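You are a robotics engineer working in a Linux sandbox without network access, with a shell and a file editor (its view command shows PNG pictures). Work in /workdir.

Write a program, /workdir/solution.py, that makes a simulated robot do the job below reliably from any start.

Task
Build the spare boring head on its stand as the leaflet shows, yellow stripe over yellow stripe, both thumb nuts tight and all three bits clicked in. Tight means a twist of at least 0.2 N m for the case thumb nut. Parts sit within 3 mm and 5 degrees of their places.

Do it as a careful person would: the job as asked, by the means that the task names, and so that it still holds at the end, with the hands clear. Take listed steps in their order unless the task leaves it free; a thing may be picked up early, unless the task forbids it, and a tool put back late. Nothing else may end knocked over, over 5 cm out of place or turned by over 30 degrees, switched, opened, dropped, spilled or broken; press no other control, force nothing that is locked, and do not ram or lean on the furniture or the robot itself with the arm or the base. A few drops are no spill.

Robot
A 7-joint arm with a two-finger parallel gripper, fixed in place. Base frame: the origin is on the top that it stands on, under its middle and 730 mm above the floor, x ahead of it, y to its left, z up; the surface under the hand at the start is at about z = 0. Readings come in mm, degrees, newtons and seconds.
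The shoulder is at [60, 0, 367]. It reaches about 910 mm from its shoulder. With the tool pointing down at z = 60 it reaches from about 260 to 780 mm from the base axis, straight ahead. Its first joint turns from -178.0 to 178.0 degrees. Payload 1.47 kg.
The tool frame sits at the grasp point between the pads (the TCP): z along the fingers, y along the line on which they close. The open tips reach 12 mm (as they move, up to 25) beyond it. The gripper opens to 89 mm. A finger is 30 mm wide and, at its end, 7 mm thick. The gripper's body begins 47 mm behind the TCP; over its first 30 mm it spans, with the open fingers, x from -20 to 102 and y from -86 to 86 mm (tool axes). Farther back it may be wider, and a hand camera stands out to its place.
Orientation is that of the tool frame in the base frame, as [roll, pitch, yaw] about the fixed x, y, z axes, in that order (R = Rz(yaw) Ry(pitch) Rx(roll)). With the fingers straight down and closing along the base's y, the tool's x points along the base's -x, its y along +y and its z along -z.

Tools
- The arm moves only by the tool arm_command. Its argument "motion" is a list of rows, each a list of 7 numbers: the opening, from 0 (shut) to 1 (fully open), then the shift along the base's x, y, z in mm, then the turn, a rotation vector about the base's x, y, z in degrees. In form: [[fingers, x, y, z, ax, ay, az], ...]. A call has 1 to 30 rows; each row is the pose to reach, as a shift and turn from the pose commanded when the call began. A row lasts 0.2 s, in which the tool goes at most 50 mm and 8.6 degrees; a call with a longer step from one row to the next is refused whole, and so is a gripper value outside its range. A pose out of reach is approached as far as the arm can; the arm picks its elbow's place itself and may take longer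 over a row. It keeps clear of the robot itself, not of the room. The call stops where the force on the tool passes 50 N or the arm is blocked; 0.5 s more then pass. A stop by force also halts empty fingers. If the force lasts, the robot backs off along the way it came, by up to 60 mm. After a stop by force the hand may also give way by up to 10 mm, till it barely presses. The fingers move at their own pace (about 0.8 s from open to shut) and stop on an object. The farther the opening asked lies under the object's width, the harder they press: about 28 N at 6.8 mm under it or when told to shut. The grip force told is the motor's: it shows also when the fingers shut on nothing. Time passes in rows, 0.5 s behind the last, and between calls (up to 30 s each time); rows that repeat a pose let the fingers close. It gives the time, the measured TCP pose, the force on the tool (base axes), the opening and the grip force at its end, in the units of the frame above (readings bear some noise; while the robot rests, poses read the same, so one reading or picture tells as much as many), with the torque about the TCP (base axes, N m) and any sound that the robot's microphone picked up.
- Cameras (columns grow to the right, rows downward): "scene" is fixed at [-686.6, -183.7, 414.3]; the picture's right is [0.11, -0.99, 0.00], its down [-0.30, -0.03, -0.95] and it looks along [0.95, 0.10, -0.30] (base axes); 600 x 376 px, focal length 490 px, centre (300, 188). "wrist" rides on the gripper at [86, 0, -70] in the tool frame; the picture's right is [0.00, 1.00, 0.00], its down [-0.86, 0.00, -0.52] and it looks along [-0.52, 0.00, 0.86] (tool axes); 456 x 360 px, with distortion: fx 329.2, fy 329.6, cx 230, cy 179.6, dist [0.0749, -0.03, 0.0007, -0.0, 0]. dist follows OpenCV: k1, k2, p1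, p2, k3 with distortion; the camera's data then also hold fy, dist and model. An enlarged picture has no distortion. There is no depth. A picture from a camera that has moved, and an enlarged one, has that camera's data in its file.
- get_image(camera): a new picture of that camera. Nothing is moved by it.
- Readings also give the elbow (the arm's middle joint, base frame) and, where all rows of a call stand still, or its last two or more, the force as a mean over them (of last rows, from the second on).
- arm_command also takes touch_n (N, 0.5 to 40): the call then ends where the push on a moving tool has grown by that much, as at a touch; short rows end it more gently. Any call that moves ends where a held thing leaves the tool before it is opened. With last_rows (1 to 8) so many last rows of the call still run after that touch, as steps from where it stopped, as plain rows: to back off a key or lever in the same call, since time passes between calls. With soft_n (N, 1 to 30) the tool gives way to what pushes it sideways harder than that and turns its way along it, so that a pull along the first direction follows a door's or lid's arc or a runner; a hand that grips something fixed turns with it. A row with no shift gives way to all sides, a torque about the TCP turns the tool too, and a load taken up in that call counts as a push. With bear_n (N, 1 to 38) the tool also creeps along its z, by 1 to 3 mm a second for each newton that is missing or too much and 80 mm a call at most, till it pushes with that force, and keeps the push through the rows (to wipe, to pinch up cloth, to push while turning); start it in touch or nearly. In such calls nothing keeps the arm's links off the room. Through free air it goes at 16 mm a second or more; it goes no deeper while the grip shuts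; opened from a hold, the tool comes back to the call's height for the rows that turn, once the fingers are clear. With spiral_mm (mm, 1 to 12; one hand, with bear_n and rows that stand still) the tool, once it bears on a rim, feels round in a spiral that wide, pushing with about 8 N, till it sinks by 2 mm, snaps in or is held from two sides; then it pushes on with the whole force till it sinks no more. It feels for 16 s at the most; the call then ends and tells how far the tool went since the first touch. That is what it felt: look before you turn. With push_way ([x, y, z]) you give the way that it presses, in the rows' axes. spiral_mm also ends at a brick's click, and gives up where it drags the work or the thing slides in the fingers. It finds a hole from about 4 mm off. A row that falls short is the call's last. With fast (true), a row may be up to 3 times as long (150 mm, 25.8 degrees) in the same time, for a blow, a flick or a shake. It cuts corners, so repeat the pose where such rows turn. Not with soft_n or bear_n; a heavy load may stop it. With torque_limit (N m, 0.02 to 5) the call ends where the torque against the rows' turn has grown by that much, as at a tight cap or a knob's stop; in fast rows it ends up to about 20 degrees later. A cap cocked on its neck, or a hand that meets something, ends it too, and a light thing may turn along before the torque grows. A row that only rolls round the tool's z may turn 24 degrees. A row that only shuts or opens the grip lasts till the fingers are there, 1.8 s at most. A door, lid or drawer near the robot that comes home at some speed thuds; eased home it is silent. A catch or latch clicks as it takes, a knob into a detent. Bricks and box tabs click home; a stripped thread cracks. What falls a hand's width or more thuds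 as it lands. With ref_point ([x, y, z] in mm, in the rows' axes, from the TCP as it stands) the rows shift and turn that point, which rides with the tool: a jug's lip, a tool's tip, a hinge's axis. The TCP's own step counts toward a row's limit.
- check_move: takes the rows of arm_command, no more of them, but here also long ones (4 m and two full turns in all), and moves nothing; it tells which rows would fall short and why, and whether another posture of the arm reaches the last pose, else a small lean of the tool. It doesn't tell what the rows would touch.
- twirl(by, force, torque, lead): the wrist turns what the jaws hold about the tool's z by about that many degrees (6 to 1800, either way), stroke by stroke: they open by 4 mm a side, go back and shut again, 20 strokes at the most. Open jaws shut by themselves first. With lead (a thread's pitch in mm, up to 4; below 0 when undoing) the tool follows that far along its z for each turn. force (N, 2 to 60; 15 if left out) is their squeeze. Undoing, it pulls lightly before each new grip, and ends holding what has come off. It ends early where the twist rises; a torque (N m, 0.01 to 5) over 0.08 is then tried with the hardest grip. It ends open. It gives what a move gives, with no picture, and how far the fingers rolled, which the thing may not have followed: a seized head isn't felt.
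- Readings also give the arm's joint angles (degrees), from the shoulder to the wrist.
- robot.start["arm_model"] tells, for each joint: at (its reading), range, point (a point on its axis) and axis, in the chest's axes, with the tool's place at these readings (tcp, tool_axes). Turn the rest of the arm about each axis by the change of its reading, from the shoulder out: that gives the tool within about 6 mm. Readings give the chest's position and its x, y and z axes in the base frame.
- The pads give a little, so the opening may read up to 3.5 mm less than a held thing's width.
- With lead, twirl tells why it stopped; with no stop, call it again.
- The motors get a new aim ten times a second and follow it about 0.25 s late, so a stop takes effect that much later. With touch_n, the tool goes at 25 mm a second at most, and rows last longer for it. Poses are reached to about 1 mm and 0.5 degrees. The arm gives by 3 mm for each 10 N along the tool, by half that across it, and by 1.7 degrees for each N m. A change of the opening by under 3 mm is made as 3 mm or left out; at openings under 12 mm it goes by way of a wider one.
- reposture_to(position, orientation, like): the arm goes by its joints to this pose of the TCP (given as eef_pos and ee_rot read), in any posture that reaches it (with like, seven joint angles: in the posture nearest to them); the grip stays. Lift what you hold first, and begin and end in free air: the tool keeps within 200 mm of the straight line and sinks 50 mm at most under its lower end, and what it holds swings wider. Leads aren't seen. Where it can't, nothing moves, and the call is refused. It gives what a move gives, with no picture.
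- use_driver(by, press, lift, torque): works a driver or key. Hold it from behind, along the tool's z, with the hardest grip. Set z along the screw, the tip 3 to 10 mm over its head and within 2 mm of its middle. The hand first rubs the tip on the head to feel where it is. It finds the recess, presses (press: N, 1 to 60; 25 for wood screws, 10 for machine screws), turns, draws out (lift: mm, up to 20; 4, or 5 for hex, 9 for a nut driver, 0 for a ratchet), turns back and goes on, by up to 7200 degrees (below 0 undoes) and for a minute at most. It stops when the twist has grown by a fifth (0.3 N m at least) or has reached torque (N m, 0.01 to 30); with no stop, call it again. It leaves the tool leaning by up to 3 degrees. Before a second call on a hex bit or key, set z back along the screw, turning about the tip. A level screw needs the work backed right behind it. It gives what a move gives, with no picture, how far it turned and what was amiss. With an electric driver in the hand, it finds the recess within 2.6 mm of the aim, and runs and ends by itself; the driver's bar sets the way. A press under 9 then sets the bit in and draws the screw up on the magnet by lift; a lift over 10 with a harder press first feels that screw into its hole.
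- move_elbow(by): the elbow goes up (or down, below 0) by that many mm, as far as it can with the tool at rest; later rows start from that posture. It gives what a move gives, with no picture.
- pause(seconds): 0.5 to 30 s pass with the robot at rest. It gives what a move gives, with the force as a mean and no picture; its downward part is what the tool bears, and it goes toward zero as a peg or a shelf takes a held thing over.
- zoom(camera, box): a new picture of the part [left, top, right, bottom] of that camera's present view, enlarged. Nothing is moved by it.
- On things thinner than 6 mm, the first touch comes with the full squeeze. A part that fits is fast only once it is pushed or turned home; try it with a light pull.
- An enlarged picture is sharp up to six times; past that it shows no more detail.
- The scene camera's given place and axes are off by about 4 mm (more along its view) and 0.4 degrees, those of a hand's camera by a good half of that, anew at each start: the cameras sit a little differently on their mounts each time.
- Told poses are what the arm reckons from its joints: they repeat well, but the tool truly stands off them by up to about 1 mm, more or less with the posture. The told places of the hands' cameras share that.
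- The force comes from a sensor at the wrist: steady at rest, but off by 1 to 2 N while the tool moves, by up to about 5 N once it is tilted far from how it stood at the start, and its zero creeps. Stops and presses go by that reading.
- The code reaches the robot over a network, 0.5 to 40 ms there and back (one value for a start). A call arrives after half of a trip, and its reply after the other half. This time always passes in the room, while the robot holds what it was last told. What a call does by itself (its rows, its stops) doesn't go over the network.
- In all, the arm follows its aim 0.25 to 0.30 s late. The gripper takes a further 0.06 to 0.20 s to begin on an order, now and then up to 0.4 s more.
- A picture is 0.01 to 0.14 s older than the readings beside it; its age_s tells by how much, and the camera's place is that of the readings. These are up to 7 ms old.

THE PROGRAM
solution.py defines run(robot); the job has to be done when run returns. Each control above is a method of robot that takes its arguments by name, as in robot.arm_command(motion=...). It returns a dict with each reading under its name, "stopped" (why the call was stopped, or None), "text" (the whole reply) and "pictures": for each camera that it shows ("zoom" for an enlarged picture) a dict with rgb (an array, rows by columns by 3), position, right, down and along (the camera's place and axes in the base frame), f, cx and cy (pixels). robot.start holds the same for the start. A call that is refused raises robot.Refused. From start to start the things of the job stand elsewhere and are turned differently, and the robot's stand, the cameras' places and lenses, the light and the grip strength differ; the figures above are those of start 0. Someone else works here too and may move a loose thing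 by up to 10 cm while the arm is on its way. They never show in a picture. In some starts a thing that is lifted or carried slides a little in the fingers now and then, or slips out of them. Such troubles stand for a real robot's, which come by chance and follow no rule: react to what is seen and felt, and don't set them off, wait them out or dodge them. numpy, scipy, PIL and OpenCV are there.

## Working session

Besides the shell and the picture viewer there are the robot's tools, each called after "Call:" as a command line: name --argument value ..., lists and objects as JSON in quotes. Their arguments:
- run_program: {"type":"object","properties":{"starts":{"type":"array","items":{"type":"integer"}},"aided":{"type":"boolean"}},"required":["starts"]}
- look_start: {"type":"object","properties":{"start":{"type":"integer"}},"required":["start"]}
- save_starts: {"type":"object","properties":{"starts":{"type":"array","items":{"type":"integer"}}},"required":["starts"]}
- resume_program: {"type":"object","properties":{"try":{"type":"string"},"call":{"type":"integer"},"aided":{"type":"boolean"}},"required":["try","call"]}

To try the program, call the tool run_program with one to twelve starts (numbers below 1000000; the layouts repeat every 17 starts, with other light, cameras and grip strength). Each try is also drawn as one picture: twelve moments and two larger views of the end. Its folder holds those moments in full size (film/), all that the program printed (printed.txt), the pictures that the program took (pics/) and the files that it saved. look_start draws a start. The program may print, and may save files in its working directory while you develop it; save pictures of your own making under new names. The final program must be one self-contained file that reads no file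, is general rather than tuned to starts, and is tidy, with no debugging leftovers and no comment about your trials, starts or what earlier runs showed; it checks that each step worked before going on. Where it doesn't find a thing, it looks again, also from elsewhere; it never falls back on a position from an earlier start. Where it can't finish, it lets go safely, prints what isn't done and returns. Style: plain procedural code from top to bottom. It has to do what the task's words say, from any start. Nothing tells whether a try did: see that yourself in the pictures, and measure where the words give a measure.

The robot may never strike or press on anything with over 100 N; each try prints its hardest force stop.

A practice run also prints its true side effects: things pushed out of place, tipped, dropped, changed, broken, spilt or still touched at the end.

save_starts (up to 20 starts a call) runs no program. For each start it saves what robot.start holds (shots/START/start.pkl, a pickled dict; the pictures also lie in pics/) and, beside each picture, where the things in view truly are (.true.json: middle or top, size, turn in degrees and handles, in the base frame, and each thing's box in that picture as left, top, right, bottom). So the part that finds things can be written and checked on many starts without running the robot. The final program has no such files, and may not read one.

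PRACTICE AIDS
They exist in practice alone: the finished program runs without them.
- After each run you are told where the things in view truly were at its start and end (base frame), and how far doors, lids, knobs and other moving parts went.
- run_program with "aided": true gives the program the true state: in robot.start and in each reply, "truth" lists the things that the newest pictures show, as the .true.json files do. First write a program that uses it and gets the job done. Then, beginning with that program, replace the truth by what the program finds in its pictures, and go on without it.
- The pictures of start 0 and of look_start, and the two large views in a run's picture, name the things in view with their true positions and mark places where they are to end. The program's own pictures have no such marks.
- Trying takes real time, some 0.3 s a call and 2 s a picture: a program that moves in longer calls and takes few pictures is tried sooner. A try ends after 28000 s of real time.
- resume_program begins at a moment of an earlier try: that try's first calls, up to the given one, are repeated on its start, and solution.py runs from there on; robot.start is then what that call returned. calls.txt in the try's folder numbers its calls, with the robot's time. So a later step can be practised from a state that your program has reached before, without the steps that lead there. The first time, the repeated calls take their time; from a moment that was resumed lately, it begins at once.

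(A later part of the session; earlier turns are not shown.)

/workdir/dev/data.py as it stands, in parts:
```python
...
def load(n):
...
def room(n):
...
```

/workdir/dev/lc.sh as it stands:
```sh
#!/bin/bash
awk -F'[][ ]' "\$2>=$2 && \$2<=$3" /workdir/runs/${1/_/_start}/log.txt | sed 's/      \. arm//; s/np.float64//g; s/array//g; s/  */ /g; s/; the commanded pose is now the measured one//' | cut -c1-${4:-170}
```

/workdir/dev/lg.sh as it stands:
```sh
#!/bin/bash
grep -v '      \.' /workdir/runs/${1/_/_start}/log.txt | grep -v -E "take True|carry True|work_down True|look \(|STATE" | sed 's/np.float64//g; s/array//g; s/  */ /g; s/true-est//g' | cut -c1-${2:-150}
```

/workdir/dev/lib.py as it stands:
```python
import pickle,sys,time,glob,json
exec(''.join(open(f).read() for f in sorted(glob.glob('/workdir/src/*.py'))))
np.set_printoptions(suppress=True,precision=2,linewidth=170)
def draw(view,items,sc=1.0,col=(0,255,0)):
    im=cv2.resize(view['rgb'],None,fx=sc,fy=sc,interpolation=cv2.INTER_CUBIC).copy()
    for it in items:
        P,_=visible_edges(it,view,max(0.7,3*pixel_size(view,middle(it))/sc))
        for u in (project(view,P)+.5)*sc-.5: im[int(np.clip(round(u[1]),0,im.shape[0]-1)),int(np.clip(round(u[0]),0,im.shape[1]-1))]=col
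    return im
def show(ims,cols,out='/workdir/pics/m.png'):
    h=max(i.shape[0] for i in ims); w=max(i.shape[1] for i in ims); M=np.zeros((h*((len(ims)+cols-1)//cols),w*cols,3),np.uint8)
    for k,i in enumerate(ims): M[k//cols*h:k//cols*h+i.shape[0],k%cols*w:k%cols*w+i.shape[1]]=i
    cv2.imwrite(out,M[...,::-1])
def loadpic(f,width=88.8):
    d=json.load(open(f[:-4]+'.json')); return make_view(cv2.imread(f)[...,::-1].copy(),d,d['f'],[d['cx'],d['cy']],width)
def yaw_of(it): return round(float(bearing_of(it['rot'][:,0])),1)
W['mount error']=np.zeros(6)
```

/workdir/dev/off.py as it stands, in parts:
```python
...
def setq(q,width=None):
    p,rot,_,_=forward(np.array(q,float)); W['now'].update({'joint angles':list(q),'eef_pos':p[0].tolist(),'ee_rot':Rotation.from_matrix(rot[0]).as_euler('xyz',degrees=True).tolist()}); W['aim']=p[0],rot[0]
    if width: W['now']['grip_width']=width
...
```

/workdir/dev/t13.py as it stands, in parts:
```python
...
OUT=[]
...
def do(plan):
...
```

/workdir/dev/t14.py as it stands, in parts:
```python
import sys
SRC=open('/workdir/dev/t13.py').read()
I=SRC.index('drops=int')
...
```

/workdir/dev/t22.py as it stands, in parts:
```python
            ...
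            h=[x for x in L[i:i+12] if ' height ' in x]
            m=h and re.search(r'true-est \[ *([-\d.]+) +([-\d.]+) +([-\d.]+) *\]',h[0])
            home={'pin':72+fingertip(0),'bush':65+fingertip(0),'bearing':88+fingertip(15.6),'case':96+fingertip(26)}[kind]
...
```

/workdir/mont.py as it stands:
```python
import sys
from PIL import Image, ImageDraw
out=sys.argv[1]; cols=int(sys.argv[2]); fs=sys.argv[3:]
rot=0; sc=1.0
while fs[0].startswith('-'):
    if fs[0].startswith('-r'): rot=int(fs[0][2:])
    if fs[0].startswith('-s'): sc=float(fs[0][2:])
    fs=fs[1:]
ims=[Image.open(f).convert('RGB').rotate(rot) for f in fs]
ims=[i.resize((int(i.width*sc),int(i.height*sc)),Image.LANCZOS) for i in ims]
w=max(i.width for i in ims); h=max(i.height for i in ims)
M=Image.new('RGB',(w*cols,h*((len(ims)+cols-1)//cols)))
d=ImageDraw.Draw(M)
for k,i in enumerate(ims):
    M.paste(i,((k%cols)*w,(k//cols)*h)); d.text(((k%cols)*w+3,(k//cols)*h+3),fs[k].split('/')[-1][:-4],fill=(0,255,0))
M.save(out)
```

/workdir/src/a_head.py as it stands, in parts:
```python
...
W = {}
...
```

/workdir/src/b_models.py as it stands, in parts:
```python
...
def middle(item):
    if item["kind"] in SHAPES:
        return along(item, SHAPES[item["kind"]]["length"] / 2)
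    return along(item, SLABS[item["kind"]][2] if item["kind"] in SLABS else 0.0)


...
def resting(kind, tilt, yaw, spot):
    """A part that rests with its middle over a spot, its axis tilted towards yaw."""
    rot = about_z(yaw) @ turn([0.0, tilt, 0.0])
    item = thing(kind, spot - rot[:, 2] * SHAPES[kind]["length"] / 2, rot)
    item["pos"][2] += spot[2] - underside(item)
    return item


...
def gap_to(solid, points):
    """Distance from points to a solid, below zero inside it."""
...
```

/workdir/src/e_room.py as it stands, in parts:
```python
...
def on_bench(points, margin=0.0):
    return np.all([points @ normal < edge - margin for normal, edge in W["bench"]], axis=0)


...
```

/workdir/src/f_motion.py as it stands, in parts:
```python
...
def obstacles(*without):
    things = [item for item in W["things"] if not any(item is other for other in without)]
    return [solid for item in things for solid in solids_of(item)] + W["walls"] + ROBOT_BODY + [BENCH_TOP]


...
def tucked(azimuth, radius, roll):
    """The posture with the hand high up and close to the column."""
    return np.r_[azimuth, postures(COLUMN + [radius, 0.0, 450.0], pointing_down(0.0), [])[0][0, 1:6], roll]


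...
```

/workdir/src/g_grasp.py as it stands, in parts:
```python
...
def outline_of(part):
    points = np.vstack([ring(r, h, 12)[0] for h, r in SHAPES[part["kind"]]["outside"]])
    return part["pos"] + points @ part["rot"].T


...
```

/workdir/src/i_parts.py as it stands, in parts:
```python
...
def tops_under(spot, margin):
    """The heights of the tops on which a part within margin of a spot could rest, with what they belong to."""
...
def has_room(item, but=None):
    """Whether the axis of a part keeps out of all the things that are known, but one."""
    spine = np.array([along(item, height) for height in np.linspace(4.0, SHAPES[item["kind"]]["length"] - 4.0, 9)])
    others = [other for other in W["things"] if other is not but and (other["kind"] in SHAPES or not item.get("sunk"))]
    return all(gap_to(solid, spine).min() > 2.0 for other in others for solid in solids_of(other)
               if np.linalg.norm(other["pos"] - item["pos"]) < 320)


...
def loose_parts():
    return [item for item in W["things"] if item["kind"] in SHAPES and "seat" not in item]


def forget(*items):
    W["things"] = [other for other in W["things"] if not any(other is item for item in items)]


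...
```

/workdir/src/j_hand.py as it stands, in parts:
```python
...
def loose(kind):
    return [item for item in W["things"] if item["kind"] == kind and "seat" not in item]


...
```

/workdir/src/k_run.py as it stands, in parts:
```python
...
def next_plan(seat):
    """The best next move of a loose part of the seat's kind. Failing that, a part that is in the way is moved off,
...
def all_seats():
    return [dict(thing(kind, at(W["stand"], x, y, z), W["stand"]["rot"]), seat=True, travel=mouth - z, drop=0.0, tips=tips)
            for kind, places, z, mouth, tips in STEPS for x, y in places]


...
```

```bash
cd /workdir && cat src/f_motion.py; dev/lg.sh 052_312 170 | sed -n "/plan ('cup bit'/,\$p"
```

```text
# ---------------------------------------------------------------- keeping the hand and the arm clear

def finger_points(width):
    """Points all over the two fingers, as (x, y, z, radius) in the tool frame."""
    points = []
    for back in (0, 4, 8, 13, 19, 26, 34, 43):
        inner, outer = width / 2, width / 2 + 7.0 + 0.45 * back
        outline = [(x, y) for x in np.linspace(-15, 15, 9) for y in (inner, outer)]
        outline += [(x, y) for x in (-15, 15) for y in np.linspace(inner, outer, 4 + back // 15)[1:-1]]
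        points += [(x, side * y, fingertip(width) - back, 0.0) for x, y in outline for side in (-1, 1)]
    return np.array(points)


def hand_balls(width, fingers=False):
    """Balls that cover the hand behind the fingers, or with them, and leave a little room."""
    tip, half = fingertip(width), width / 2
    pairs = [(0, half + 20, tip - 58, 25), (0, max(half + 26, 40), -58, 23), (0, 13, -67, 23), (0, 17, -112, 44),
             (0, 12, -150, 46), (-40, 10, -115, 24), (92, 6, -84, 30), (62, 0, -115, 24)]
    if fingers:
        pairs += [(x, half + 4 + 0.22 * back, tip - back, 9 + 0.2 * back) for x in (-8, 8) for back in (7, 20, 36)]
    return np.array([(x, side * y, z, r) for x, y, z, r in pairs for side in (-1, 1)], float)


def held_balls():
    held = W["held"]
    if held is None:
        return np.zeros((0, 4))
    if held["kind"] == "case":
        return np.array([[*at(held, x, y, z), 17] for x in range(-68, 69, 17) for y in (-12, 12) for z in (12, 28)])
    return np.array([[*along(held, h), r + 1] for h, r in SHAPES[held["kind"]]["outside"]])


def obstacles(*without):
    things = [item for item in W["things"] if not any(item is other for other in without)]
    return [solid for item in things for solid in solids_of(item)] + W["walls"] + ROBOT_BODY + [BENCH_TOP]


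def least_gap(centres, radii, solids, enough):
    """For each row of balls, the smallest gap to any of the solids, up to enough."""
    gaps = np.full(len(centres), float(enough))
    hubs = centres.mean(axis=1)
    reach = (np.linalg.norm(centres - hubs[:, None], axis=-1) + radii).max(axis=1)
    for solid in solids:
        rows = gap_to(solid, hubs) - reach < gaps
        if rows.any():
            gaps[rows] = np.minimum(gaps[rows], (gap_to(solid, centres[rows]) - radii).min(axis=1))
    return gaps


def tool_gap(p, rot, balls, solids, enough=30.0):
    return least_gap(p[:, None] + balls[:, :3] @ rot.transpose(0, 2, 1), balls[:, 3], solids, enough)


def arm_gap(q, solids, enough=30.0):
    tcp, tool, pivots, axes = forward(q)
    elbow, wrist = pivots[:, 3], pivots[:, 5]
    centres = [elbow - 90.0 * axes[:, 3]] + [elbow + share * (wrist - elbow) for share in (0.0, 0.25, 0.5, 0.75, 1.0)]
    centres += [tcp - back * tool[:, :, 2] for back in (245.0, 195.0)]
    solids = [solid for solid in solids if solid is not ROBOT_COLUMN]
    return least_gap(np.stack(centres, 1), np.array([42, 85, 95, 85, 70, 68, 58, 50.0]), solids, enough)


def postures(p, rot, solids, steps=()):
    """Joint angles for rows of poses, and which of them will do, also for going straight on by each of the steps.
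    The elbow is up, or else, with the fingers down near the column, aside."""
    p, rot = np.atleast_2d(p), np.reshape(rot, (-1, 3, 3))
    q, good = np.zeros((len(p), 7)), np.zeros(len(p), bool)
    cramped = (np.linalg.norm((p - COLUMN)[:, :2], axis=1) < 370) & (rot[:, 2, 2] < -0.9)
    for side in (0, 1, -1):
        rows = np.flatnonzero(~good & ((side == 0) | cramped))
        if len(rows):
            found, _ = inverse(p[rows], rot[rows], first_guess(p[rows], rot[rows], side), 1 if side else 2)
            found[:, ::2] = wrap(found[:, ::2])
            found, fine = inverse(p[rows], rot[rows], found, 1 if side else 2)
            fine &= (np.abs(found[:, [1, 5]]).max(axis=1) > 14.0) & (np.abs(found[:, 4]) < 120.0)
            fine &= (found[:, 3] < 159.0) if side < 0 else (found[:, 3] < 170.0) | (found[:, 5] > 0)
            fine &= (arm_gap(found, solids) > 0) & ~balked_at(found)
            for step in steps:
                beyond, reached = inverse((p + step)[rows], rot[rows], found, None)
                fine &= reached & (arm_gap(beyond, solids) > 0)
            q[rows], good[rows] = found, fine
    return q, good


def balked_at(q):
    """Which postures are like one that the arm could not be brought to, or like three but for the hand's roll."""
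    alike = np.abs(q[:, None] - np.reshape(W["balked"], (-1, 7))) < 12.0
    return alike.all(axis=-1).any(axis=1) | (alike[..., :6].all(axis=-1).sum(axis=1) > 2)


def body_gap(q, solids, width=None):
    """The smallest gap that the arm, the hand and what it holds leave at each row of joint angles."""
    tcp, tool, _, _ = forward(q)
    balls = np.vstack([hand_balls(width or W["now"]["grip_width"], True), held_balls()])
    return np.minimum(tool_gap(tcp, tool, balls, solids), arm_gap(q, solids))


# ---------------------------------------------------------------- moving

def note(reply):
    W["now"] = reply
    W["heard"] += " ".join(line for line in reply["text"].splitlines() if line.startswith("heard"))
    return reply


def measured_pose():
    return np.array(W["now"]["eef_pos"]), Rotation.from_euler("xyz", W["now"]["ee_rot"], degrees=True).as_matrix()


def joints():
    return np.array(W["now"]["joint angles"])


def felt():
    """The force on the tool beyond what it bore in free air."""
    mean = re.search(r"mean force: \[(.*?)\]", W["now"]["text"])
    return np.array(mean.group(1).split(",") if mean else W["now"]["ft_force"], float) - W["free force"]


def tare():
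    W["free force"] = W["free force"] + felt()


def opening_of(width):
    """The gripper's value for a width; for None, the one that leaves the fingers as they are."""
    if width is not None:
        W["shut"] = width == 0
    elif W["shut"]:
        width = 0.0
    return float(np.clip((W["now"]["grip_width"] if width is None else width) / W["full width"], 0.0, 1.0))


def command(rows, **options):
    return note(W["robot"].arm_command(motion=np.asarray(rows, float).tolist(), **options))


def move(p=None, rot=None, width=None, pace=35.0, rest=1, **options):
    """A short straight move. Tells whether it ran to its end."""
    start, start_rot = W["aim"]
    p, rot = start if p is None else p, start_rot if rot is None else rot
    step = np.r_[p - start, turn_of(rot @ start_rot.T)]
    count = int(np.clip(np.ceil(max(np.linalg.norm(step[:3]) / pace, np.linalg.norm(step[3:]) / 7.0)), 1, 30 - rest))
    shares = np.minimum(np.arange(1, count + rest + 1) / count, 1.0)
    reply = command(np.c_[np.full(len(shares), opening_of(width)), shares[:, None] * step], **options)
    if reply["stopped"] and "as much as was asked" in reply["text"]:
        way = unit(step[:3])
        W["aim"] = start + way * (way @ (measured_pose()[0] - start)), measured_pose()[1]
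    else:
        W["aim"] = measured_pose() if reply["stopped"] else (p, rot)
    return not reply["stopped"]


def shift(step, **options):
    return move(W["aim"][0] + step, **options)


def set_fingers(width):
    move(width=width, rest=1)


def relax():
    """Gives way until the tool bears no load."""
    for _ in range(6):
        if np.linalg.norm(felt()) < 1.6:
            break
        shift(felt() * [0.17, 0.17, 0.33] + 0.15 * felt()[2] * outward(), rest=2)
    W["aim"] = measured_pose()


def outward():
    """The way in which the tool creeps when it presses down."""
    return unit((W["aim"][0] - COLUMN) * [1, 1, 0])


def swing(q, pose=None, splits=2):
    """Goes by the joints to a posture. Tells whether it got there. A swing that would take the tool far off a straight
    line, or below its ends, is made in halves, since the arm would pick another way for it."""
    path, tools, _, _ = forward(np.linspace(joints(), q, 9))
    p, rot = pose or (path[-1], tools[-1])
    if (np.linalg.norm(path - np.linspace(path[0], path[-1], 9), axis=1).max() > 140
            or path[:, 2].min() < path[::8, 2].min() - 15):
        return swing((joints() + q) / 2, None, splits) and swing(q, pose, splits)
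    try:
        reply = note(W["robot"].reposture_to(position=p.tolist(), like=q.tolist(),
                                             orientation=Rotation.from_matrix(rot).as_euler("xyz", degrees=True).tolist()))
    except W["robot"].Refused:
        return splits > 0 and swing((joints() + q) / 2, None, splits - 1) and swing(q, pose, splits - 1)
    W["aim"] = measured_pose() if reply["stopped"] else (p, rot)
    return not reply["stopped"]


def tucked(azimuth, radius, roll):
    """The posture with the hand high up and close to the column."""
    return np.r_[azimuth, postures(COLUMN + [radius, 0.0, 450.0], pointing_down(0.0), [])[0][0, 1:6], roll]


def ways_out(q):
    """Ways, as lists of postures, from a posture up into free air."""
    p, rot = (part[0] for part in forward(q)[:2])
    lift = max(245.0 - p[2], 50.0)
    inward = unit((COLUMN - p) * [1, 1, 0])
    steps = np.array([0.6 * lift * UP, lift * UP, lift * -rot[:, 2] + 60 * inward, (lift + 110) * UP])
    raised, good = inverse(p + steps, [rot] * len(steps), q, None)
    ways = [[]] + [[posture] for posture in raised[good]]
    highs = [tucked(q[0], radius, q[6]) for radius in (240, 330, 420)]
    if abs(q[2]) > 45.0:
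        highs += [tucked(q[0] + share * q[2], 420, q[6]) for share in (0.25, 0.5)]
    return ways + [way + [high] for high in highs for way in ways]


def route_to(goal, solids):
    """The shortest of the ways to a posture that keeps well clear of everything, or at least clear; else None."""
    here, backs = joints(), ways_out(goal)
    routes = [np.array([here] + out + back[::-1] + [goal]) for out in ways_out(here) for back in backs]
    routes.sort(key=lambda route: (np.abs(np.diff(route, axis=0)).max(axis=1) + 25).sum())
    end_gaps, ends = body_gap(np.array([here, goal]), solids), forward(np.array([here, goal]))[0]

    @functools.lru_cache(maxsize=None)
    def gaps_between(a, b):
        q = np.linspace(a, b, int(np.abs(np.subtract(a, b)).max() / 2.5) + 6)
        return body_gap(q, solids), np.linalg.norm(forward(q)[0][:, None] - ends, axis=-1)

    for room, route in itertools.product((22.0, 10.0, 2.0), routes):
        legs = (gaps_between(tuple(a), tuple(b)) for a, b in zip(route[:-1], route[1:]))
        if all(np.all(gaps >= np.minimum((end_gaps - 3 + away * room / 180).min(axis=1), room)) for gaps, away in legs):
            return route[1:]
    return None


def travel(p, rot, then=None):
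    """Takes the hand through free air to a pose, in a posture from which it can go straight on to the point then.
    Tells whether it got there."""
    solids, then = obstacles(), p if then is None else then
    for _ in range(2):
        final, good = postures(then, rot, solids, [p - then])
        if not good[0]:
            break
        route = route_to(inverse(p, rot, final, None)[0][0], solids)
        if route is not None and all(swing(q) for q in route[:-1]) and swing(route[-1], (p, rot)):
            return True
        if W["held"] and not holding():
            break
        W["balked"].append(final[0])
    return False
[1068 1487s] plan ('cup bit', ([281.2, 43.4, 13.1]), 74, ([-10. , 49.5, -4. , 11. ]), True, (12.3))
[1072 1498s] take False
[1072 1498s] plan ('cup bit', ([280.5, 41.3, 10. ]), 75, ([40. , 49.5, 3. , 9.5]), True, (12.9))
[1075 1510s] look None
[1080 1515s] inspect True
[1080 1515s] look_for True
[1080 1515s] take False
[1080 1515s] plan ('cup bit', ([280.7, 42.8, 12.1]), 74, ([-10. , 49.5, -7. , 11. ]), True, (12.5))
[1091 1554s] travel FAILED [ 390.2 -118.9 201.6]
[1091 1554s] carry False
[1091 1554s] put_aside [445.9 28.2 12. ]
[1096 1559s] inspect True
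[1096 1559s] look_for True
[1096 1559s] plan ('cup bit', ([448.7, 23.5, 11.2]), 74, ([-45. , 49.5, 0. , 9.5]), True, (12.6))
[1108 1592s] hold True 0.65 5 fit-nom [-2.1 2.2 1.8] 3.3 NOM  [0.2 0.5 0.8] tilt 4 vs 0.2 NOW  [ 1.2 -0.4 -1. ] tilt 4 vs 3.2
[1117 1605s] click_in 0.0
[1117 1605s] FILLED cup bit
[1118 1607s] END
```

```bash
cd /workdir && cat dev/off.py; cat dev/t13.py
```

```text
exec(open('/workdir/dev/lib.py').read())
class Rb: pass
def state(run, call):
    n=int(run.split('start')[1])%17
    r=Rb(); r.start=pickle.load(open(f'/workdir/shots/{n}/start.pkl','rb')); begin(r)
    w,d=pickle.load(open(f'/workdir/runs/{run}/state_{call}.pkl','rb')); W.update(w); W['now']=dict(W['now']); return d
def setq(q,width=None):
    p,rot,_,_=forward(np.array(q,float)); W['now'].update({'joint angles':list(q),'eef_pos':p[0].tolist(),'ee_rot':Rotation.from_matrix(rot[0]).as_euler('xyz',degrees=True).tolist()}); W['aim']=p[0],rot[0]
    if width: W['now']['grip_width']=width
def pics_of(run, first=0, last=10**9):
    """all zoom pictures of a run: (number, view)"""
    out=[]
    for f in sorted(glob.glob(f'/workdir/runs/{run}/pics/*_zoom.png'), key=lambda f:int(f.split('/')[-1].split('_')[0])):
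        k=int(f.split('/')[-1].split('_')[0])
        if first<=k<=last: out.append((k,f))
    return out
def crops(run, spot, radius=45, size=300, most=12, first=0, last=10**9):
    found=[]
    for k,f in pics_of(run, first, last):
        d=json.load(open(f[:-4]+'.json')); l=np.array([d['right'],d['down'],d['along']])@(np.array(spot)-d['position'])
        if l[2]<50: continue
        u=l[:2]/l[2]*d['f']+[d['cx'],d['cy']]
        if 30<u[0]<426 and 30<u[1]<330: found.append((l[2]/d['f'],k,f,u))
    ims=[]
    for s,k,f,u in sorted(found)[:most]:
        im=cv2.imread(f)[...,::-1]; z=size/(2*radius/s)
        M=np.array([[z,0,size/2-z*u[0]],[0,z,size/2-z*u[1]]]); c=cv2.warpAffine(im,M,(size,size),flags=cv2.INTER_CUBIC)
        cv2.putText(c,f'{k} {s:.2f}',(4,14),0,.5,(0,255,0),1); ims.append(c)
    return ims
def views_of(run, first=0, last=10**9, width=88.8):
    """(number, view, wide?) for all looks of a run"""
    P=pics_of(run,first,last); out=[]; i=0
    while i<len(P):
        ds=[json.load(open(f[:-4]+'.json')) for k,f in P[i:i+4]]
        if len(ds)==4 and all(np.allclose(d['position'],ds[0]['position'],atol=1) and abs(d['f']-ds[0]['f'])<60 for d in ds):
            out.append((P[i][0],join_tiles([dict(d,rgb=cv2.imread(f)[...,::-1].copy()) for d,(k,f) in zip(ds,P[i:i+4])],width),True)); i+=4
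        else: out.append((P[i][0],loadpic(P[i][1],width),False)); i+=1
    return out
"""kinematic dry run: python3 dev/t13.py DROPS layouts..."""
exec(open('/workdir/dev/data.py').read())
src=open('/workdir/dev/off.py').read(); exec(src[src.index('def setq'):src.index('def pics_of')])
OUT=[]
def swing(q,pose=None,splits=2): setq(q); return True
def goto(p,rot):
    q,ok=inverse(p,rot,joints(),None); setq(q[0]); return ok[0]
def set_fingers(w): W['now']['grip_width']=w
def do(plan):
    item,grip=plan['item'],plan['grip']; p,rot=(x[0] for x in tool_poses(item,grip,[plan['take']])); set_fingers(plan['opening'])
    if not travel(p-HOVER*rot[:,2],rot,p): item['troubles']=item.get('troubles',0)+1; OUT.append('!take%s%s'%(p.round().astype(int).tolist(),np.round(W['balked'][-1:]).astype(int).tolist())); return False
    goto(p,rot); forget(item); W['held width']=width_of(item['kind'],grip); set_fingers(W['held width']-.7); note_hold(item); goto(p+50*UP,rot)
    if 'goal' not in plan:
        OUT.append('ends'); spot=free_spots(None)[0]; W['held']=None; W['things'].append(resting(item['kind'],90,bearing_of(item['rot'][:,2])+bearing_of(spot-COLUMN)-bearing_of(middle(item)-COLUMN),spot)); goto(p+120*UP,rot); return False
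    goal,spin=plan['goal'],plan['put']
    for _ in range(3):
        rot=tool_poses(goal,grip,[spin])[1][0]
        if travel(*pose_for(goal,rot,hover_over(goal)),pose_for(goal,rot,0.)[0]): break
        OUT.append('!carry'); cost,spin=rate_placing(goal,grip,obstacles())
        if np.isinf(cost): W['held']=None; W['things'].append(item); return False
    p,rot=pose_for(goal,rot,0.); W['held']=None; goto(p,rot); goto(p-45*rot[:,2],rot); g=goal
    if grip[0]!=0 and item['kind']!='cup bit' or 'seat' not in g or plan['cost']>16:
        OUT.append(f"{item['kind'][:4]}{angle_between(item['rot'][:,2],UP):.0f}>{'S' if 'seat' in g else 'B%.0f'%angle_between(g['rot'][:,2],UP)}:{grip[0]:.0f}c{plan['cost']:.0f}")
    if 'seat' in g: return True
    ax=g['rot'][:,2]; W['things'].append(resting(g['kind'],angle_between(ax,UP),bearing_of(ax),middle(g)*[1,1,0]) if g['kind'] in SHAPES else thing(g['kind'],g['pos'],g['rot']))
def can_press(seat):
    kind=seat['kind']; width={"bearing":15.6,"cup bit":12.0,"case":26.0}.get(kind,0.0); height=22. if kind=='bearing' else 4.
    home=along(seat,{"case":40.0,"cup bit":54.0}.get(kind) or SHAPES[kind]["length"])+fingertip(width)*UP
    others=obstacles(*[item for item in W["things"][1:] if np.linalg.norm((item["pos"]-seat["pos"])[:2])<4])
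    yaws=bearing_of(seat["rot"][:,0])+(np.array([0.0,180.0]) if kind=="case" else SPINS); rot=np.array([pointing_down(y) for y in yaws])
    costs=rate_poses(np.tile(home+0.5*UP,(len(rot),1)),rot,[width],others,[(hover:=max(height+30,STUD_TOP+18-home[2]+fingertip(width)))*UP],0.3); set_fingers(width)
    return np.isfinite(costs.min()) and travel(home+hover*UP,rot[costs.argmin()],home+.5*UP)
drops=int(sys.argv[1])
for n in map(int,sys.argv[2:]):
    rng=np.random.default_rng(n+100*drops)
    sv,truth=room(n); W['now']=dict(W['now']); W['things']=pickle.load(open(f'/tmp/things{n}.pkl','rb')); W['stand']=W['things'][0]; setq(tucked(0,330,0),88)
    for it in W['things']:
        if it['kind']=='bearing' and it['rot'][2,2]<0: it.update(resting('bearing',0,0,middle(it)*[1,1,0]+[0,0,it['pos'][2]-12]))
        if n==10 and it['kind']=='bush' and .5<it['rot'][2,2]<.99: it.update(resting('bush',0,0,[476,-317,10]))
        if n==12 and it['kind']=='pin' and it['pos'][0]>450: it.update(resting('pin',64,-85,[211,510,0]))
    OUT.clear(); t0=time.time()
    for seat in all_seats():
        kind=seat['kind']
        if kind=='nut': allow_for_turning(seat); OUT.append(f"span{seat['span']:.0f}") if seat['span']<168 else 0
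        if drops and kind!='case':
            old=loose(kind)[0]; forget(old)
            for k in range(99):
                spot=(middle(old)+rng.random()*(seat['pos']-middle(old))+rng.normal(0,60,3))*[1,1,0]; tops=tops_under(spot,14.)
                it=dict(resting(kind,rng.choice([t for t in SHAPES[kind]['rests'] if t>0]),rng.uniform(0,360),spot+[0,0,tops[0][0]]),sunk=False,troubles=-1)
                if len(tops)==1 and on_bench(spot[None],20)[0] and has_room(it) and min(gap_to(s,middle(it)) for s in obstacles()[:-1])>SHAPES[kind]['outside'][:,1].max(): break
            rest=loose(kind); forget(*rest); W['things'].append(it); hidden=[dict(r,seat=True) for r in rest]; W['things']+=hidden
            OUT.append(f"| {kind[:4]}@{spot[0]:.0f},{spot[1]:.0f},{tops[0][0]:.0f}")
        for k in range(8):
            pl=next_plan(seat)
            if not pl: OUT.append('NONE '+kind); forget(*loose(kind)[:1]); break
            if do(pl): break
        else: OUT.append('LOOP '+kind); forget(*loose(kind)[:1])
        if drops and kind!='case':
            for h in hidden: del h['seat']
        W['things'].append(seat)
        if not drops and kind!='nut' and not can_press(seat): OUT.append('NOPRESS '+kind)
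    print(n,round(time.time()-t0),'s',' '.join(OUT),flush=True)
```

```bash
cd /workdir && cat > dev/t20.py <<'E'
"""cup bit dry run: python3 dev/t20.py mode layouts..."""
import sys
s=open('/workdir/dev/t13.py').read(); exec(s[:s.index('drops=int(')].replace("and item['kind']!='cup bit' ","or 1 "))
mode=sys.argv[1]
for n in map(int,sys.argv[2:]):
    rng=np.random.default_rng(n)
    sv,truth=room(n); W['now']=dict(W['now']); W['things']=pickle.load(open(f'/tmp/things{n}.pkl','rb')); W['stand']=W['things'][0]; setq(tucked(0,330,0),88)
    cup=loose('cup bit')[0]; forget(*loose_parts(),*loose('case')); seats=all_seats(); W['things']+=seats[:-1]; seat=seats[-1]; base=list(W['things'])
    for trial in range(1 if mode=='start' else 5):
        W['things']=list(base); W['balked']=[]; OUT.clear(); t0=time.time(); it=cup; setq(tucked(0,330,0),88)
        if mode!='start':
            for k in range(99):
                spot=(seat['pos']+rng.normal(0,110,3))*[1,1,0]; tops=tops_under(spot,14.)
                it=dict(resting('cup bit',165. if mode=='up' else 74.5,rng.uniform(0,360),spot+[0,0,tops[0][0]]),sunk=False)
                if len(tops)==1 and on_bench(spot[None],20)[0] and has_room(it) and min(gap_to(s,outline_of(it)).min() for s in obstacles()[:-1])>0: break
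            if n==8 and trial==0 and mode=='up': it=dict(resting('cup bit',165.,-70,np.array([630.,17,0])),sunk=False)
        W['things'].append(it); OUT.append(str(middle(it).round()))
        for k in range(8):
            pl=next_plan(seat)
            if not pl: OUT.append('NONE'); break
            if 'way' in pl: OUT.append('SHOVE'); pl['item']['pos']=pl['item']['pos']+pl['way']; continue
            if do(pl): break
        else: OUT.append('LOOP')
        print(n,round(time.time()-t0),'s',' '.join(OUT),flush=True)
E
ls /tmp/things*.pkl | wc -l; (timeout 500 python3 dev/t20.py up 8 0 2 > /tmp/a.txt 2>&1 &  timeout 500 python3 dev/t20.py start $(seq 0 16) > /tmp/b.txt 2>&1; wait); cat /tmp/a.txt /tmp/b.txt
```

```text
17
8 73 s [630.  17.  29.] SHOVE SHOVE SHOVE NONE
8 11 s [463. 256.  29.] cup 165>B74:-110c22 cup 74>S:-35c10
8 14 s [268. 269.  29.] cup 165>B74:-100c18 cup 74>S:-35c10
8 9 s [459. 258.  29.] cup 165>B74:-100c18 cup 74>S:-35c10
8 10 s [599.   8.  29.] cup 165>B74:-110c25 cup 74>S:-35c10
0 7 s [ 179. -253.   29.] cup 165>B74:-115c30 cup 74>S:-25c9
0 21 s [242.  37.  29.] NONE
0 11 s [454.  31.  29.] cup 165>B74:-115c21 cup 74>S:-25c9
0 7 s [ 208. -242.   29.] cup 165>B74:-110c24 cup 74>S:-25c9
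0 29 s [ 367. -181.   29.] SHOVE NONE
2 148 s [596. 265.  29.] SHOVE SHOVE SHOVE SHOVE SHOVE SHOVE SHOVE SHOVE LOOP
2 39 s [362.  52.  29.] SHOVE NONE
2 79 s [287. 226.  29.] SHOVE SHOVE SHOVE SHOVE cup 165>B74:-115c24 cup 74>S:-40c10
2 9 s [208. -26.  29.] cup 165>B74:-115c28 cup 74>S:-40c10
2 22 s [517. 219.  29.] SHOVE cup 165>B74:-100c18 cup 74>S:-35c10
0 7 s [ 150. -379.   14.] cup 75>S:-20c12
1 8 s [207.  10.  14.] cup 77>S:-30c17
2 4 s [ 28. 237.  11.] cup 73>S:-10c21
3 8 s [ 205. -165.   12.] cup 77>S:-65c14
4 4 s [ 167. -302.   12.] cup 77>S:-20c12
5 3 s [  48. -476.   13.] cup 78>S:-50c13
6 8 s [280.  45.  13.] cup 73>S:35c12
7 10 s [ 160. -284.   12.] cup 74>S:-60c12
8 7 s [217. -25.  12.] cup 75>S:40c12
9 6 s [ -24. -409.   13.] cup 74>S:-30c13
10 4 s [ 141. -177.   13.] cup 77>S:-15c15
11 4 s [  75. -203.   12.] cup 73>S:-65c19
12 1 s [401. 285.  12.] cup 72>S:-10c10
13 8 s [380.  90.  12.] cup 73>S:-60c12
14 7 s [  -3. -322.   12.] cup 77>S:-25c13
15 3 s [ 122. -386.   12.] cup 72>S:-40c12
16 6 s [291. -46.  12.] cup 74>S:-50c12
```

```bash
cd /workdir && for d in runs/04[5-9]_* runs/05[0-2]_*; do [ -f $d/log.txt ] || continue; grep -v '      \.' $d/log.txt | sed 's/np.float64//g; s/array//g; s/  */ /g; s/true-est//g' | sed -n "/plan ('cup bit'/,\$p" | grep -B2 -A0 "hold True" | grep -E "look|hold" | sed "s#^#$(basename $d | sed 's/start//') #" | sed 's/fit-nom.*NOM//; s/NOW.*//' | cut -c1-130;  grep "plan ('cup bit'" $d/log.txt | tail -1 | sed 's/np.float64//g; s/array//g; s/  */ /g' | cut -c1-120; done
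```

```text
045_10 [929 1210s] look (0.57, ([ 0.6, 1.2, -2.7]), ' [-1.1 -1. 2.5] tilt 75 vs 75.6')
045_10 [938 1225s] hold True 0.51 5   [ 2.1 -0.1 1.7] tilt 1 vs 0.3 
[925 1200s] plan ('cup bit', ([ 141.5, -178.3, 12.2]), 76, ([-15. , 49.5, -7. , 6.5]), True, (13.5))
045_13 [953 1306s] look (0.69, ([ 1. , -0.7, -1. ]), ' [-1. -0.4 1. ] tilt 75 vs 74.8')
045_13 [962 1322s] hold True 0.6 5   [0.3 0.5 0.2] tilt 0 vs 0.1 
[949 1293s] plan ('cup bit', ([380., 91., 12.]), 74, ([-60. , 49.5, 0. , 5.8]), True, (12.1))
[1072 1501s] plan ('cup bit', ([ 26.4, 236.1, 12.3]), 75, ([-15. , 49.5, -12. , 4.2]), True, (21.1))
[1507 2335s] plan ('cup bit', ([ 27.1, 236.7, 11.5]), 75, ([-15. , 49.5, -9. , 7.2]), True, (21.3))
047_215 [952 1284s] look (0.59, ([-0.1, 0.4, -0.9]), ' [-0.6 -1. 0.6] tilt 75 vs 70.8')
047_215 [962 1299s] hold True 0.44 5   [ 1. -0.1 -1. ] tilt 4 vs 0.0 
[948 1276s] plan ('cup bit', ([ 74.7, -203.4, 12.2]), 75, ([-65. , 49.5, -7. , 6.5]), True, (21.3))
049_220 [1099 1435s] look (0.62, ([ 0.7, 0. , -1.2]), ' [0.4 0.6 0.9] tilt 75 vs 77.1')
049_220 [1108 1451s] hold True 0.53 5   [ 0.1 -7.4 -1.9] tilt 3 vs 0.1 
[1094 1424s] plan ('cup bit', ([288.9, -47.6, 12.4]), 75, ([-50. , 49.5, 0. , 9.5]), True, (12.4))
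050_206 [989 1404s] look (0.66, ([-2. , -0.4, -1.7]), ' [1.9 0.4 1.8] tilt 75 vs 74.9')
050_206 [997 1422s] hold True 0.6 5   [1.6 1. 2. ] tilt 0 vs 0.0 
[985 1394s] plan ('cup bit', ([ 27.1, 237. , 11.9]), 75, ([-10. , 49.5, -9. , 7.2]), True, (23.6))
050_211 [792 1081s] look (0.67, ([-1.2, -0. , -0.4]), ' [-0. 0.2 -0.4] tilt 75 vs 75.3')
050_211 [802 1098s] hold True 0.44 5   [-0.6 -1.1 -0.3] tilt 1 vs 0.1 
[787 1066s] plan ('cup bit', ([ 161.2, -285.1, 12.8]), 74, ([-60. , 49.5, 0. , 8.8]), True, (12.4))
050_218 [956 1326s] hold True 0.34 5   [-1.5 -1.4 1.9] tilt 1 vs 0.2 
[936 1288s] plan ('cup bit', ([ -2.8, -323.7, 12.5]), 74, ([-20. , 49.5, -6. , 10.2]), True, (12.1))
051_207 [1177 1641s] look (0.65, ([-0.7, -1.8, -0.5]), ' [-0.1 2.9 0.9] tilt 75 vs 74.1')
051_207 [1187 1658s] hold True 0.49 5   [0.6 0.2 0. ] tilt 0 vs 0.0 
[1173 1625s] plan ('cup bit', ([ 204.8, -165.1, 11.6]), 75, ([-60. , 49.5, -6. , 8.8]), True, (14.2))
051_216 [1368 2069s] hold True 0.46 5   [-0.3 1.8 1.4] tilt 0 vs 0.1 
[1353 2044s] plan ('cup bit', ([401. , 285.6, 11.1]), 72, ([-10. , 49.5, -3. , 11. ]), True, (10.1))
051_219 [1073 1481s] look (0.61, ([-0.8, 0.3, -1.8]), ' [ 0.4 -0.8 1. ] tilt 75 vs 77.0')
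051_219 [1082 1497s] hold True 0.59 5   [-1.4 -0.7 -0.1] tilt 3 vs 0.2 
[1070 1473s] plan ('cup bit', ([ 121.3, -386.6, 12.7]), 75, ([-45. , 49.5, 0. , 9.5]), True, (12.7))
052_306 [1109 1662s] hold True 0.59 5   [ 0.2 1.2 -2.2] tilt 1 vs 0.1 
[1093 1632s] plan ('cup bit', ([ 148. , -380.4, 11.8]), 75, ([-20. , 49.5, -4. , 10.2]), True, (12.5))
052_307 [1018 1406s] look (0.63, ([-0.2, -0.6, -1.4]), ' [-0.7 1.2 0.6] tilt 75 vs 79.0')
052_307 [1028 1423s] hold True 0.52 5   [ 1.1 0.8 -1.5] tilt 5 vs 0.2 
[1013 1391s] plan ('cup bit', ([208. , 10.3, 12.7]), 75, ([-55. , 49.5, 0. , 8.8]), True, (15.8))
052_311 [1086 1604s] look (0.6, ([-1.1, -0.2, -1.4]), ' [-0.9 -0.6 1.4] tilt 75 vs 77.1')
052_311 [1095 1619s] hold True 0.59 5   [-1.1 -1.7 0.7] tilt 2 vs 0.2 
[1083 1596s] plan ('cup bit', ([ 50. , -476.2, 12. ]), 73, ([-50. , 49.5, 0. , 9.5]), True, (12.5))
052_312 [1099 1576s] look (0.65, ([-0.5, -0.2, -1.6]), ' [-1.3 -0.3 1.4] tilt 78 vs 77.2')
052_312 [1108 1592s] hold True 0.65 5   [0.2 0.5 0.8] tilt 4 vs 0.2 
[1096 1559s] plan ('cup bit', ([448.7, 23.5, 11.2]), 74, ([-45. , 49.5, 0. , 9.5]), True, (12.6))
052_315 [1074 1579s] look (0.66, ([ 1.1, 1. , -0.8]), ' [-1.1 -1.2 0.6] tilt 75 vs 71.7')
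052_315 [1083 1595s] hold True 0.47 5   [ 0.9 0.4 -2. ] tilt 3 vs 0.2 
[1068 1562s] plan ('cup bit', ([ -25. , -408.8, 12.2]), 75, ([-65. , 49.5, 0. , 8. ]), True, (13.1))
052_317 [1017 1381s] look (0.58, ([-0.5, 0.1, -1. ]), ' [ 0.2 -1.6 0.3] tilt 75 vs 70.5')
052_317 [1026 1399s] hold True 0.52 5   [ 1.8 0.1 -1. ] tilt 4 vs 0.1 
[1013 1373s] plan ('cup bit', ([ 74.3, -202.5, 12.6]), 75, ([-65. , 49.5, -7. , 6.5]), True, (34.7))
```

```bash
cd /workdir/runs/052_start312/pics && ls *.png | sort -n | tail -11 | tr '\n' ' '; python3 ../../../mont.py /tmp/m.png 4 -s0.7 $(ls *.png | sort -n | tail -11); grep -v '      \.' ../log.txt | sed 's/np.float64//g; s/array//g; s/  */ /g; s/true-est//g' | sed -n "/plan ('cup bit'/,\$p" | grep look | cut -c1-150
```

```text
1106_zoom.png 1115_zoom.png 1130_zoom.png 1133_zoom.png 1136_zoom.png 1138_zoom.png 1142_zoom.png 1153_zoom.png 1155_zoom.png 1158_zoom.png 1167_zoom.png [1072 1498s] look (0.65, ([-0.7, -2.1, -3.1]), ' [-0.5 1.7 2. ] tilt 75 vs 75.3')
[1075 1510s] look None
[1080 1515s] look_for True
[1083 1538s] look (0.62, ([ 0. , -1.3, -1.7]), ' [-0.8 1.5 1.6] tilt 75 vs 74.3')
[1096 1559s] look_for True
[1099 1576s] look (0.65, ([-0.5, -0.2, -1.6]), ' [-1.3 -0.3 1.4] tilt 78 vs 77.2')
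```

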